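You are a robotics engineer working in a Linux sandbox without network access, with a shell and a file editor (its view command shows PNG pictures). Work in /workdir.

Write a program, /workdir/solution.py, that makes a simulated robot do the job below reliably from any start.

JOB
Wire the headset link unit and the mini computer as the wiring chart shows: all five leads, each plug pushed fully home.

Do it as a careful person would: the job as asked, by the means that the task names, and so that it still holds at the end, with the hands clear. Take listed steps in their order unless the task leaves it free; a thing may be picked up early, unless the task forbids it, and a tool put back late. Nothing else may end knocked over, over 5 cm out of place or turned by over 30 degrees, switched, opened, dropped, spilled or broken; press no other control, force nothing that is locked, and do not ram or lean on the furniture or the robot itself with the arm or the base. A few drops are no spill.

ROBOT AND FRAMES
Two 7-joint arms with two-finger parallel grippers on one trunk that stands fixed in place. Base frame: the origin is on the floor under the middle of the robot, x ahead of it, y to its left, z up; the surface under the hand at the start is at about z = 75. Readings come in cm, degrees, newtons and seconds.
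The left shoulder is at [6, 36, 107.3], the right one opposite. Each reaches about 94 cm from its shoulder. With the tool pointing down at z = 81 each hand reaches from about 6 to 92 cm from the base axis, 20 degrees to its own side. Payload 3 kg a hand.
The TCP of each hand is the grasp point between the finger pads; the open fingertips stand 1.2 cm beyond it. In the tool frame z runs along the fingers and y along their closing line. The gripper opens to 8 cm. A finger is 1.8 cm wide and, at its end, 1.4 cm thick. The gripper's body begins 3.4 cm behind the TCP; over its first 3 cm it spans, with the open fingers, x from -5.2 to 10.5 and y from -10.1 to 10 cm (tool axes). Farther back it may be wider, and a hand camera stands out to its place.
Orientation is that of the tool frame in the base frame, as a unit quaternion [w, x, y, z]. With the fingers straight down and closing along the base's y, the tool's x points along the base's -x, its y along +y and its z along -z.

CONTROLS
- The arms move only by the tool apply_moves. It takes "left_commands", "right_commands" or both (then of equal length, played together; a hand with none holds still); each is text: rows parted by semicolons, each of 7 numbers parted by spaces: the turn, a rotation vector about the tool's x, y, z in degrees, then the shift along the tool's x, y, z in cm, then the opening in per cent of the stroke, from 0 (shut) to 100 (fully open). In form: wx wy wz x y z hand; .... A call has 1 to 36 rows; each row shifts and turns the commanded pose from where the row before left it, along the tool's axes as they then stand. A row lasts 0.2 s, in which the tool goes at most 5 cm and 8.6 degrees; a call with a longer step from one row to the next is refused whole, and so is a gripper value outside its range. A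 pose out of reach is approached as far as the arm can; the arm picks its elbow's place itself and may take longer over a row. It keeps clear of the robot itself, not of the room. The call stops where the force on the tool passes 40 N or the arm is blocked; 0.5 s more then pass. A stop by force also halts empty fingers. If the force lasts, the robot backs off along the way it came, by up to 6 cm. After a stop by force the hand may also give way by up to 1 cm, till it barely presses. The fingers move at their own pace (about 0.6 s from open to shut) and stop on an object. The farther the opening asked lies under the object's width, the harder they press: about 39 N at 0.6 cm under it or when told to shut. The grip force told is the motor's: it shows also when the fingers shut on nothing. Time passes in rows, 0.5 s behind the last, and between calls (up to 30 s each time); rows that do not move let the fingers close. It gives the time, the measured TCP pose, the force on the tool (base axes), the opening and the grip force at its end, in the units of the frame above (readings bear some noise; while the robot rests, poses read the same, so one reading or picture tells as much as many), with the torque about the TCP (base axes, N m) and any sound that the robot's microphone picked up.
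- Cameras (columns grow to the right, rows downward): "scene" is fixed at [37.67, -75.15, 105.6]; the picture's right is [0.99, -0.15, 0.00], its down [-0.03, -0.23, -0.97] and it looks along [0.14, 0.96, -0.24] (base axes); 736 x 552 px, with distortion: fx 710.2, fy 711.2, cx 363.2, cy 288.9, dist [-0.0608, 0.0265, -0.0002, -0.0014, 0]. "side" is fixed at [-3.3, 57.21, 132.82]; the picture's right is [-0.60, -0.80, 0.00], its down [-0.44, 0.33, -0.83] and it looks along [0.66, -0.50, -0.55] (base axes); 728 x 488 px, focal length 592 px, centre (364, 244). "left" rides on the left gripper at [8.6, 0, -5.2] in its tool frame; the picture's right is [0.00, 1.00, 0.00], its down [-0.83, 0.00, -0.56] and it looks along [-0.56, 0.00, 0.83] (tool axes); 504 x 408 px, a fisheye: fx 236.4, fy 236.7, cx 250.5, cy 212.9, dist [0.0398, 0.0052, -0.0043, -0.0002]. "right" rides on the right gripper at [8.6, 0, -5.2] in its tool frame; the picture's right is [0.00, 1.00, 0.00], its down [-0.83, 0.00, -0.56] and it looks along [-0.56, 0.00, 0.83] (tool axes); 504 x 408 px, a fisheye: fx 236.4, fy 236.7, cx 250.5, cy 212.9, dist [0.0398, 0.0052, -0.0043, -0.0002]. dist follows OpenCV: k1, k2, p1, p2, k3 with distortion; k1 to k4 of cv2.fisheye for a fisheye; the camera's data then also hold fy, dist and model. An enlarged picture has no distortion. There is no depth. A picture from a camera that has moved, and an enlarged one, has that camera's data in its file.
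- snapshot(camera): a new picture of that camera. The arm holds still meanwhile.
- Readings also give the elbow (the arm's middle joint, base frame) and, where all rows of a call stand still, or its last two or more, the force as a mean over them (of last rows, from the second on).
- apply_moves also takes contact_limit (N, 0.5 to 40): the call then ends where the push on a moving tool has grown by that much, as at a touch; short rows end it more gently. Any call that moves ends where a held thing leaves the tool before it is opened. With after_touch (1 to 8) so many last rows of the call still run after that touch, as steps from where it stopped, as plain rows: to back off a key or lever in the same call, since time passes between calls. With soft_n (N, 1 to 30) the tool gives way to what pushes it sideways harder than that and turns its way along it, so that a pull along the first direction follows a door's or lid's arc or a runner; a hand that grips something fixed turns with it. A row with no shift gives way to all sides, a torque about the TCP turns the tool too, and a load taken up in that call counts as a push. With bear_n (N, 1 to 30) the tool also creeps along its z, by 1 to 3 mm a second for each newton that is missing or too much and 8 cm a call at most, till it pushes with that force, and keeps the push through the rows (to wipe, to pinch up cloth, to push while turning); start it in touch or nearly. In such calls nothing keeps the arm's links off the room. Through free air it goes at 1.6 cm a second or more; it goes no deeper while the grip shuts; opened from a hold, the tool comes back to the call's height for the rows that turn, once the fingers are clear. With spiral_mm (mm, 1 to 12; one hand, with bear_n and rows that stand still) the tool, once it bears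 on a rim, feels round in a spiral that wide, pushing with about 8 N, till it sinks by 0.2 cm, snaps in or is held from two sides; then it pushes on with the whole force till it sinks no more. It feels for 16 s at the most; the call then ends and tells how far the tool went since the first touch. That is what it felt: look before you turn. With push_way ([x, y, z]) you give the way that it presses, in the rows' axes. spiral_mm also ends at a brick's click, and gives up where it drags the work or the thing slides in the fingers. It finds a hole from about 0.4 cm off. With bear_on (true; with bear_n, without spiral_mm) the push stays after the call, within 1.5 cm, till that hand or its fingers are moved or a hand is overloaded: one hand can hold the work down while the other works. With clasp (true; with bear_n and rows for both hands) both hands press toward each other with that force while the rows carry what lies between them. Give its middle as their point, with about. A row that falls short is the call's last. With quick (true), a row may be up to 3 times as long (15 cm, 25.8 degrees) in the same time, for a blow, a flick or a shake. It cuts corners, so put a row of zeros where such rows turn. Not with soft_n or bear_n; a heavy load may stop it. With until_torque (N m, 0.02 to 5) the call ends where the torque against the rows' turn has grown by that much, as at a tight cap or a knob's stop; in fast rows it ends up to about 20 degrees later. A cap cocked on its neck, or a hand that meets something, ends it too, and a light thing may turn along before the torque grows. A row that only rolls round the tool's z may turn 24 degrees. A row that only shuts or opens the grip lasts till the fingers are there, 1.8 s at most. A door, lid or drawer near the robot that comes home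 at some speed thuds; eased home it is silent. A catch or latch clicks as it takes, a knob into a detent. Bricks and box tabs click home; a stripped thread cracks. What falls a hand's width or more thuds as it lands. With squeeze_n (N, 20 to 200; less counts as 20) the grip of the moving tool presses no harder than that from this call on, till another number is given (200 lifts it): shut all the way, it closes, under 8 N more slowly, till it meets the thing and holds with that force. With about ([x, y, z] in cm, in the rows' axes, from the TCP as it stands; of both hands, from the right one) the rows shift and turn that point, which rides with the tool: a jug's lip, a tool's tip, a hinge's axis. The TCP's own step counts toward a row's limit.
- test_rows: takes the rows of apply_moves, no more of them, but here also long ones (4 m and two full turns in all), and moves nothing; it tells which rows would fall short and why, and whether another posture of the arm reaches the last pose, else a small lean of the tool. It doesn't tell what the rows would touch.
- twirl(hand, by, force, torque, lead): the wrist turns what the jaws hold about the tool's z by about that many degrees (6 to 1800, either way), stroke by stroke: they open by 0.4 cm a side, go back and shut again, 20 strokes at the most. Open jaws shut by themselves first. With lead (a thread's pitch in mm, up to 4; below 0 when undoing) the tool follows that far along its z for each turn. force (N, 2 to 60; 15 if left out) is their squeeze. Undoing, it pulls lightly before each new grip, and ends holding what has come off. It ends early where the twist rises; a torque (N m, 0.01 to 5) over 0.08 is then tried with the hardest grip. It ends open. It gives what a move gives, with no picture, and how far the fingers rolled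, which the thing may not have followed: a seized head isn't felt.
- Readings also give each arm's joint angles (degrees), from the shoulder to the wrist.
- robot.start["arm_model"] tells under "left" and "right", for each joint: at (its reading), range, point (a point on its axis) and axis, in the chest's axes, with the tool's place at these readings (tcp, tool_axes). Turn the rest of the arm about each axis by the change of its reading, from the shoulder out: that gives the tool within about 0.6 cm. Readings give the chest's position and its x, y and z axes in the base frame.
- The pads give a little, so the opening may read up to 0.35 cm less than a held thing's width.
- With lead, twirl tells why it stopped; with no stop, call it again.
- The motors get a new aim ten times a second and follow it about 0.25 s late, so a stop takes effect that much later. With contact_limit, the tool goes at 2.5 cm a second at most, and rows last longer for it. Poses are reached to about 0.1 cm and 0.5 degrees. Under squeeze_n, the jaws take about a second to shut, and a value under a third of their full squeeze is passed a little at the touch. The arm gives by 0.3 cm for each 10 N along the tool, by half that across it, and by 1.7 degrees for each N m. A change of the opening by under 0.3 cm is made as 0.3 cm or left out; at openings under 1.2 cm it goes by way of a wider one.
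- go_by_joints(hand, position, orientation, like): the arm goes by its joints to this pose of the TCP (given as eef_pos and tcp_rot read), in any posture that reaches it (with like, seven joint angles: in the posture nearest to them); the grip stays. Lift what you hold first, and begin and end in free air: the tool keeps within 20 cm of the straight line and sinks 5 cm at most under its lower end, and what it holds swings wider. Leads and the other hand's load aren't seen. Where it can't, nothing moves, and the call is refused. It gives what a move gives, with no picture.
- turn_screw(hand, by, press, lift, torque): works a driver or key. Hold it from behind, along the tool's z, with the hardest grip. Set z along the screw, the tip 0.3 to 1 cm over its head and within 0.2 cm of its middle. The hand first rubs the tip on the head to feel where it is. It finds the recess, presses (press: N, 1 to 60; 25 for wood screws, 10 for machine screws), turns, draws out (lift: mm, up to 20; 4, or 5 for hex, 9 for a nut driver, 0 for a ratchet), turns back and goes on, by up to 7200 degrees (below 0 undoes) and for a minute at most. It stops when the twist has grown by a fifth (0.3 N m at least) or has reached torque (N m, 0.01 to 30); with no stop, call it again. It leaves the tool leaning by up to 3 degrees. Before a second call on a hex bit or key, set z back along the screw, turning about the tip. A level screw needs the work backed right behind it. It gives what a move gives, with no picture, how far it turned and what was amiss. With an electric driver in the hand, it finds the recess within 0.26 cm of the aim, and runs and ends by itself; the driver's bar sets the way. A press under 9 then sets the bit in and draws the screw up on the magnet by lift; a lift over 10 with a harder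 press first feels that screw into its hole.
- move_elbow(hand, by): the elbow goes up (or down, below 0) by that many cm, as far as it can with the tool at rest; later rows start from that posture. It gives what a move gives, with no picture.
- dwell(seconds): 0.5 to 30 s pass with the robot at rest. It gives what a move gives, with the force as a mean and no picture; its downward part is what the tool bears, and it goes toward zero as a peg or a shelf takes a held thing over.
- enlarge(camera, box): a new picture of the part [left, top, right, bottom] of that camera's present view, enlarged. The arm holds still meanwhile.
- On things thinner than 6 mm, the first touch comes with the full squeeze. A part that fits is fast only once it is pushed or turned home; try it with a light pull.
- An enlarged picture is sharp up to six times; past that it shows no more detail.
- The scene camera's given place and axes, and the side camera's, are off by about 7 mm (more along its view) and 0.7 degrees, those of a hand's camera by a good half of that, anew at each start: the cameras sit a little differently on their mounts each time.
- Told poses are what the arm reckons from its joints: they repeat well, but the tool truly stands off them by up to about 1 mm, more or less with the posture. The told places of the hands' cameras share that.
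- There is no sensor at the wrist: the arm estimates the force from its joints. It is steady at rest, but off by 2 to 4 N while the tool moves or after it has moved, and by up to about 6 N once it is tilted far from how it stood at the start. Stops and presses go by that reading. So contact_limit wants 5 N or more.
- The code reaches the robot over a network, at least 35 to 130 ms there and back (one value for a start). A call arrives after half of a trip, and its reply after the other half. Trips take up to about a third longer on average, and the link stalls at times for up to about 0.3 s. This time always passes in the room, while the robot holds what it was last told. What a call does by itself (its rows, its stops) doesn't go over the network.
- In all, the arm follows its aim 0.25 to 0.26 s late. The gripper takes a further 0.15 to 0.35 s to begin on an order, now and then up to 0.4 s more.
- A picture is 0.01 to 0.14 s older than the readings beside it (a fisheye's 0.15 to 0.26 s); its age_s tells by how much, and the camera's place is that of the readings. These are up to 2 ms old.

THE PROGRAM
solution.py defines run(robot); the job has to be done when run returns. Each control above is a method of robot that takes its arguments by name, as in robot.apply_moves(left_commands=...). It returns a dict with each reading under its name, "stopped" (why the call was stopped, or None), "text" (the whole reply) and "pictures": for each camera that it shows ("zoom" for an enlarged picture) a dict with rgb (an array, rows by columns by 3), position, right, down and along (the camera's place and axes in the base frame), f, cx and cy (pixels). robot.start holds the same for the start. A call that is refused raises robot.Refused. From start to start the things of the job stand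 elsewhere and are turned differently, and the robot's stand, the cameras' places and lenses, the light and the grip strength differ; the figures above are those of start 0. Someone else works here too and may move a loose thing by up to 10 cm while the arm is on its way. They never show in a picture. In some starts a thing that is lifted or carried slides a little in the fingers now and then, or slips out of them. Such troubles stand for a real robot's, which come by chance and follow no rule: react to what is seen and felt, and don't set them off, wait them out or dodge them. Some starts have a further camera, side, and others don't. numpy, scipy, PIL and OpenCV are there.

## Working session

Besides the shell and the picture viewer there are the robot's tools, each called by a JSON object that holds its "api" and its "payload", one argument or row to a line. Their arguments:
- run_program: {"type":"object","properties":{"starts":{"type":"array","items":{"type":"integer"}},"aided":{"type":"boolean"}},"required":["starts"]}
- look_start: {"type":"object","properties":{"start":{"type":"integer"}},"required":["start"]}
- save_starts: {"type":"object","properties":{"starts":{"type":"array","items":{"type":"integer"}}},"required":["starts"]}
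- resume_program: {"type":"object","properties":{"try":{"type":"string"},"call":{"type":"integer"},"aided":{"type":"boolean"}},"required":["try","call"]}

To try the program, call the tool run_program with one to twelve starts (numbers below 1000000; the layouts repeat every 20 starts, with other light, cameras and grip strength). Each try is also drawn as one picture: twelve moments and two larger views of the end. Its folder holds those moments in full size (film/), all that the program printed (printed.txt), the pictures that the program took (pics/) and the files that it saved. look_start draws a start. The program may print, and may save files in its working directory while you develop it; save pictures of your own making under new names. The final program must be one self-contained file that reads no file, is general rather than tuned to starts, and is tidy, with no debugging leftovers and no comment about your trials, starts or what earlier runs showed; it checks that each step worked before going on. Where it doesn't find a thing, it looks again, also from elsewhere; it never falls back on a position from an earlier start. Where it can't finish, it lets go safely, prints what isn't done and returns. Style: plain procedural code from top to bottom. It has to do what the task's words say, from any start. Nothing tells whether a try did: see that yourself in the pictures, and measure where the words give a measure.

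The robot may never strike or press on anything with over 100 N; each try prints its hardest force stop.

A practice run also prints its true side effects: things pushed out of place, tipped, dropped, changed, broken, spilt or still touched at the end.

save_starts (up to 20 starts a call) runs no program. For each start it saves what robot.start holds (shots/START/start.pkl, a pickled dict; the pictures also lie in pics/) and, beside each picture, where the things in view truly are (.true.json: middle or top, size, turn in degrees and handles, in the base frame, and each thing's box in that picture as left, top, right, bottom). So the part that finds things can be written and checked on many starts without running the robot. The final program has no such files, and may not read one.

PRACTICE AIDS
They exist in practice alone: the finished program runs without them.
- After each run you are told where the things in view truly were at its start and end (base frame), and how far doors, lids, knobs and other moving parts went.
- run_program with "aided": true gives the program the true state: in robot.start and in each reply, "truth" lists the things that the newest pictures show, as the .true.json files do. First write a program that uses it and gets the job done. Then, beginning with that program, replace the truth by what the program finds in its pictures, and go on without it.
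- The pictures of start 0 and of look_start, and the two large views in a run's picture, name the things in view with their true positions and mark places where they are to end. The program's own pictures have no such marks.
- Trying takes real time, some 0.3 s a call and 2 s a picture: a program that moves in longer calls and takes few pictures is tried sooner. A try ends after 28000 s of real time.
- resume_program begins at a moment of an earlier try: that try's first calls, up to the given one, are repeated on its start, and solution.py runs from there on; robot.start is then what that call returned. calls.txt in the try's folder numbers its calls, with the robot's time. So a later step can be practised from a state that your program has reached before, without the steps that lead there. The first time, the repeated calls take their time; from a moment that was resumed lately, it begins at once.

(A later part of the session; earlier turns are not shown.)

View /workdir/v/a.png

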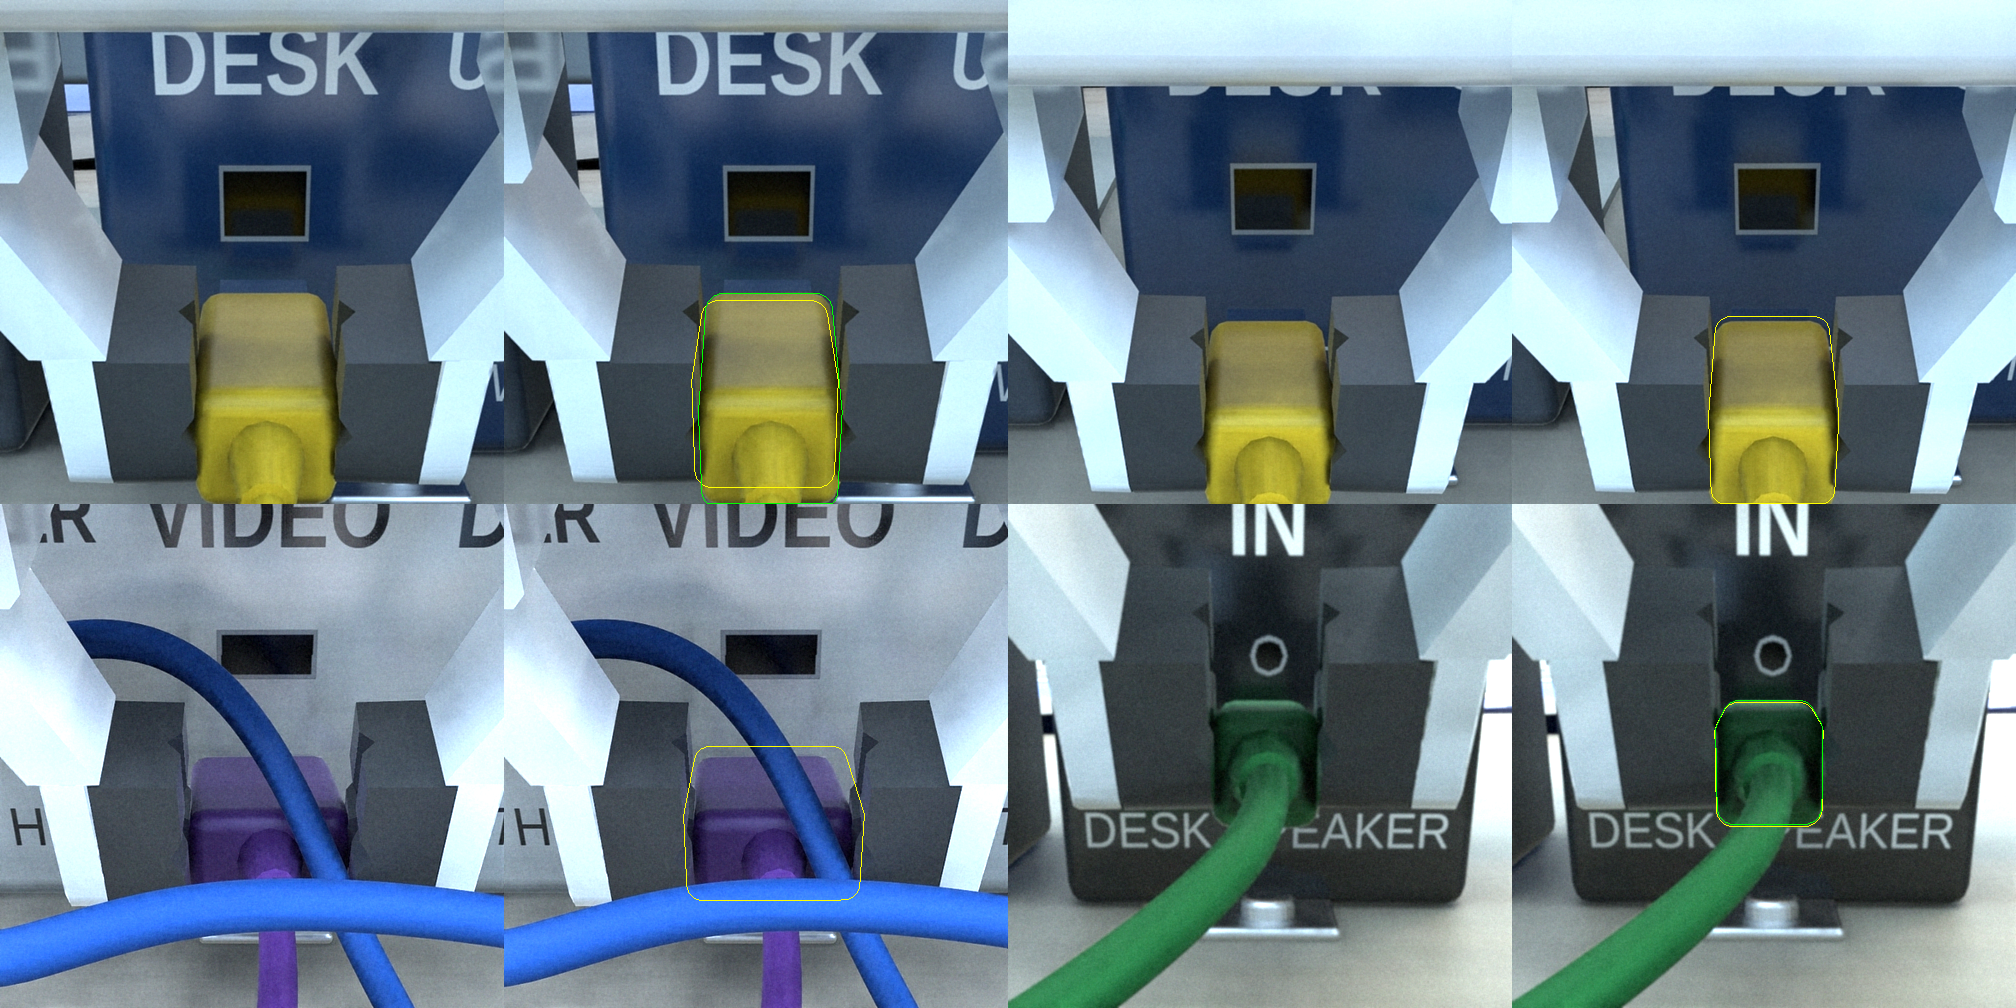

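```bash
cd /workdir && cp -r src src_014 && grep -h calibrate runs/01[34]*/log.txt | sed 's/  */ /g' | grep left | cut -c1-120; cat t_row.py; python3 t_row.py 2>&1 | tail -22
```

```text
 22.5 #16 calibrate left True [66.47 5.48 75.02] [ 0.13 -0.06 -0.07 -0.04 -0.08 0.1 ]
 27.6 #19 calibrate left True [66.53 -4.47 75. ] [ 0.2 0.03 0.27 -0.29 0.09 0.41]
 21.3 #16 calibrate left True [56.45 -4.4 74.97] [ 0.02 -0.13 0.26 0.15 0.38 -0.09]
 30.3 #19 calibrate left True [71.44 0.48 74.97] [-0.07 -0.29 0.55 -0.11 0.05 -0.18]
 20.7 #15 calibrate left True [66.42 -4.52 74.98] [ 0.29 -0.24 -0.39 -0.05 -0.07 0.06]
 21.2 #15 calibrate left True [71.41 10.41 75.05] [ 0.54 -0.26 -0.47 -0.17 -0.16 0.1 ]
 21.3 #15 calibrate left True [56.42 0.5 75.01] [ 0.11 -0.19 -1.1 -0.41 0.07 -0.11]
 20.6 #15 calibrate left True [61.4 5.5 75.03] [ 0.16 0.09 -0.12 0.16 0.17 0.05]
 21.1 #15 calibrate left True [61.45 -4.5 74.96] [ 0.06 0.22 -0.37 -0.23 -0.14 0.21]
 20.2 #15 calibrate left True [56.46 5.49 74.98] [ 0.09 0.22 0.36 -0.54 0.04 -0.06]
 20.9 #15 calibrate left True [56.43 0.57 75.04] [-0.28 -0.2 0.47 -0.18 -0. -0.24]
 21.1 #15 calibrate left True [66.47 -4.53 74.88] [ 0.21 -0.27 0.07 -0.33 -0.24 -0.4 ]
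from core import *
import pickle,time
I=(np.zeros(3),np.eye(3))
for i in range(20):
    d=pickle.load(open(f'shots/{i}/start.pkl','rb'))
    t=time.time()
    vs=[make_view(d['pictures'][h],I,np.zeros(6)) for h in SIDES]
    print(i,find_row(vs,75.0),[find_row([v],75.0) for v in vs],round(time.time()-t,1))
0 (array([66.5,  5. ]), np.float64(0.8327712275171889)) [(array([66.75,  5.5 ]), np.float64(0.8652924450642303)), (array([66.  ,  4.75]), np.float64(0.8668507461922105))] 1.4
1 (array([66.75, -4.5 ]), np.float64(0.7386370763894685)) [(array([67. , -4.5]), np.float64(0.6602775114747998)), (array([66.75, -4.5 ]), np.float64(0.8177268500093476))] 1.3
2 (array([61.25,  5.  ]), np.float64(0.8423348709654788)) [(array([61.5 ,  5.25]), np.float64(0.8346635123526991)), (array([61.25,  5.  ]), np.float64(0.8584267189913081))] 1.3
3 (array([61.5 , -4.75]), np.float64(0.7523784703217313)) [(array([61.5 , -4.25]), np.float64(0.791534114115645)), (array([61.25, -5.  ]), np.float64(0.7519736530065))] 1.3
4 (array([56.25,  5.5 ]), np.float64(0.7725138284954729)) [(array([56.  ,  5.75]), np.float64(0.7306246365316915)), (array([56.25,  5.  ]), np.float64(0.8411316741294965))] 1.3
5 (array([56.75,  0.75]), np.float64(0.8039780239469441)) [(array([56.5,  1. ]), np.float64(0.7315322396828208)), (array([56.75,  0.75]), np.float64(0.8829828345157819))] 1.3
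6 (array([57.25, -4.25]), np.float64(0.753081142378851)) [(array([56.75, -5.  ]), np.float64(0.7798667869383279)), (array([57.25, -4.25]), np.float64(0.7522483009860015))] 1.3
7 (array([67. , -4.5]), np.float64(0.8187695256868168)) [(array([66.5, -4.5]), np.float64(0.827401498521876)), (array([67., -4.]), np.float64(0.8314866600786393))] 1.3
8 (array([71.5, -0.5]), np.float64(0.7865310632899276)) [(array([71.75,  0.5 ]), np.float64(0.841778351275851)), (array([70.75, -1.25]), np.float64(0.8067399417464666))] 1.4
9 (array([61.75, -4.25]), np.float64(0.8892025041212455)) [(array([61.75, -4.25]), np.float64(0.8637963694249547)), (array([61.75, -4.  ]), np.float64(0.9216418653207014))] 1.3
10 (array([61.75,  6.  ]), np.float64(0.7478871904345648)) [(array([60.75,  6.  ]), np.float64(0.8425509165916567)), (array([62.,  6.]), np.float64(0.7725785712034137))] 1.3
11 (array([66.5, -4. ]), np.float64(0.7758631853575403)) [(array([66.75, -4.25]), np.float64(0.7530246449210136)), (array([66.25, -4.25]), np.float64(0.83525261532388))] 1.4
12 (array([66.5, 10.5]), np.float64(0.7666075466551148)) [(array([66.75, 11.  ]), np.float64(0.7991039209686548)), (array([66.25, 10.5 ]), np.float64(0.7788118515133559))] 1.4
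13 (array([71.75, 10.  ]), np.float64(0.780163748979086)) [(array([71.5 , 10.25]), np.float64(0.8246659734545554)), (array([72.25, 10.  ]), np.float64(0.7652149089672391))] 1.4
14 (array([61.5, -4. ]), np.float64(0.8348777857008096)) [(array([61.5, -4. ]), np.float64(0.8844914912330797)), (array([61.  , -4.75]), np.float64(0.8085110640817236))] 1.3
15 (array([57. ,  0.5]), np.float64(0.7461996521127099)) [(array([57.  ,  0.75]), np.float64(0.7788541707933038)), (array([57. ,  0.5]), np.float64(0.7175342030155057))] 1.3
16 (array([66.75, -4.25]), np.float64(0.7938461605108934)) [(array([66. , -4.5]), np.float64(0.7442383241151292)), (array([66.75, -3.75]), np.float64(0.8960855857903874))] 1.2
17 (array([61.75,  0.25]), np.float64(0.8214673431526957)) [(array([62.,  0.]), np.float64(0.7816226242247171)), (array([61.75,  0.75]), np.float64(0.8814003159267051))] 1.3
18 (array([56.75,  0.25]), np.float64(0.785933501413584)) [(array([56.5 ,  0.75]), np.float64(0.8118253359625202)), (array([56.75,  0.25]), np.float64(0.7865707464565932))] 1.4
19 (array([66.75, -4.75]), np.float64(0.84471042020132)) [(array([66.75, -4.75]), np.float64(0.8479091030462778)), (array([66.75, -4.5 ]), np.float64(0.8417954292435326))] 1.4
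```

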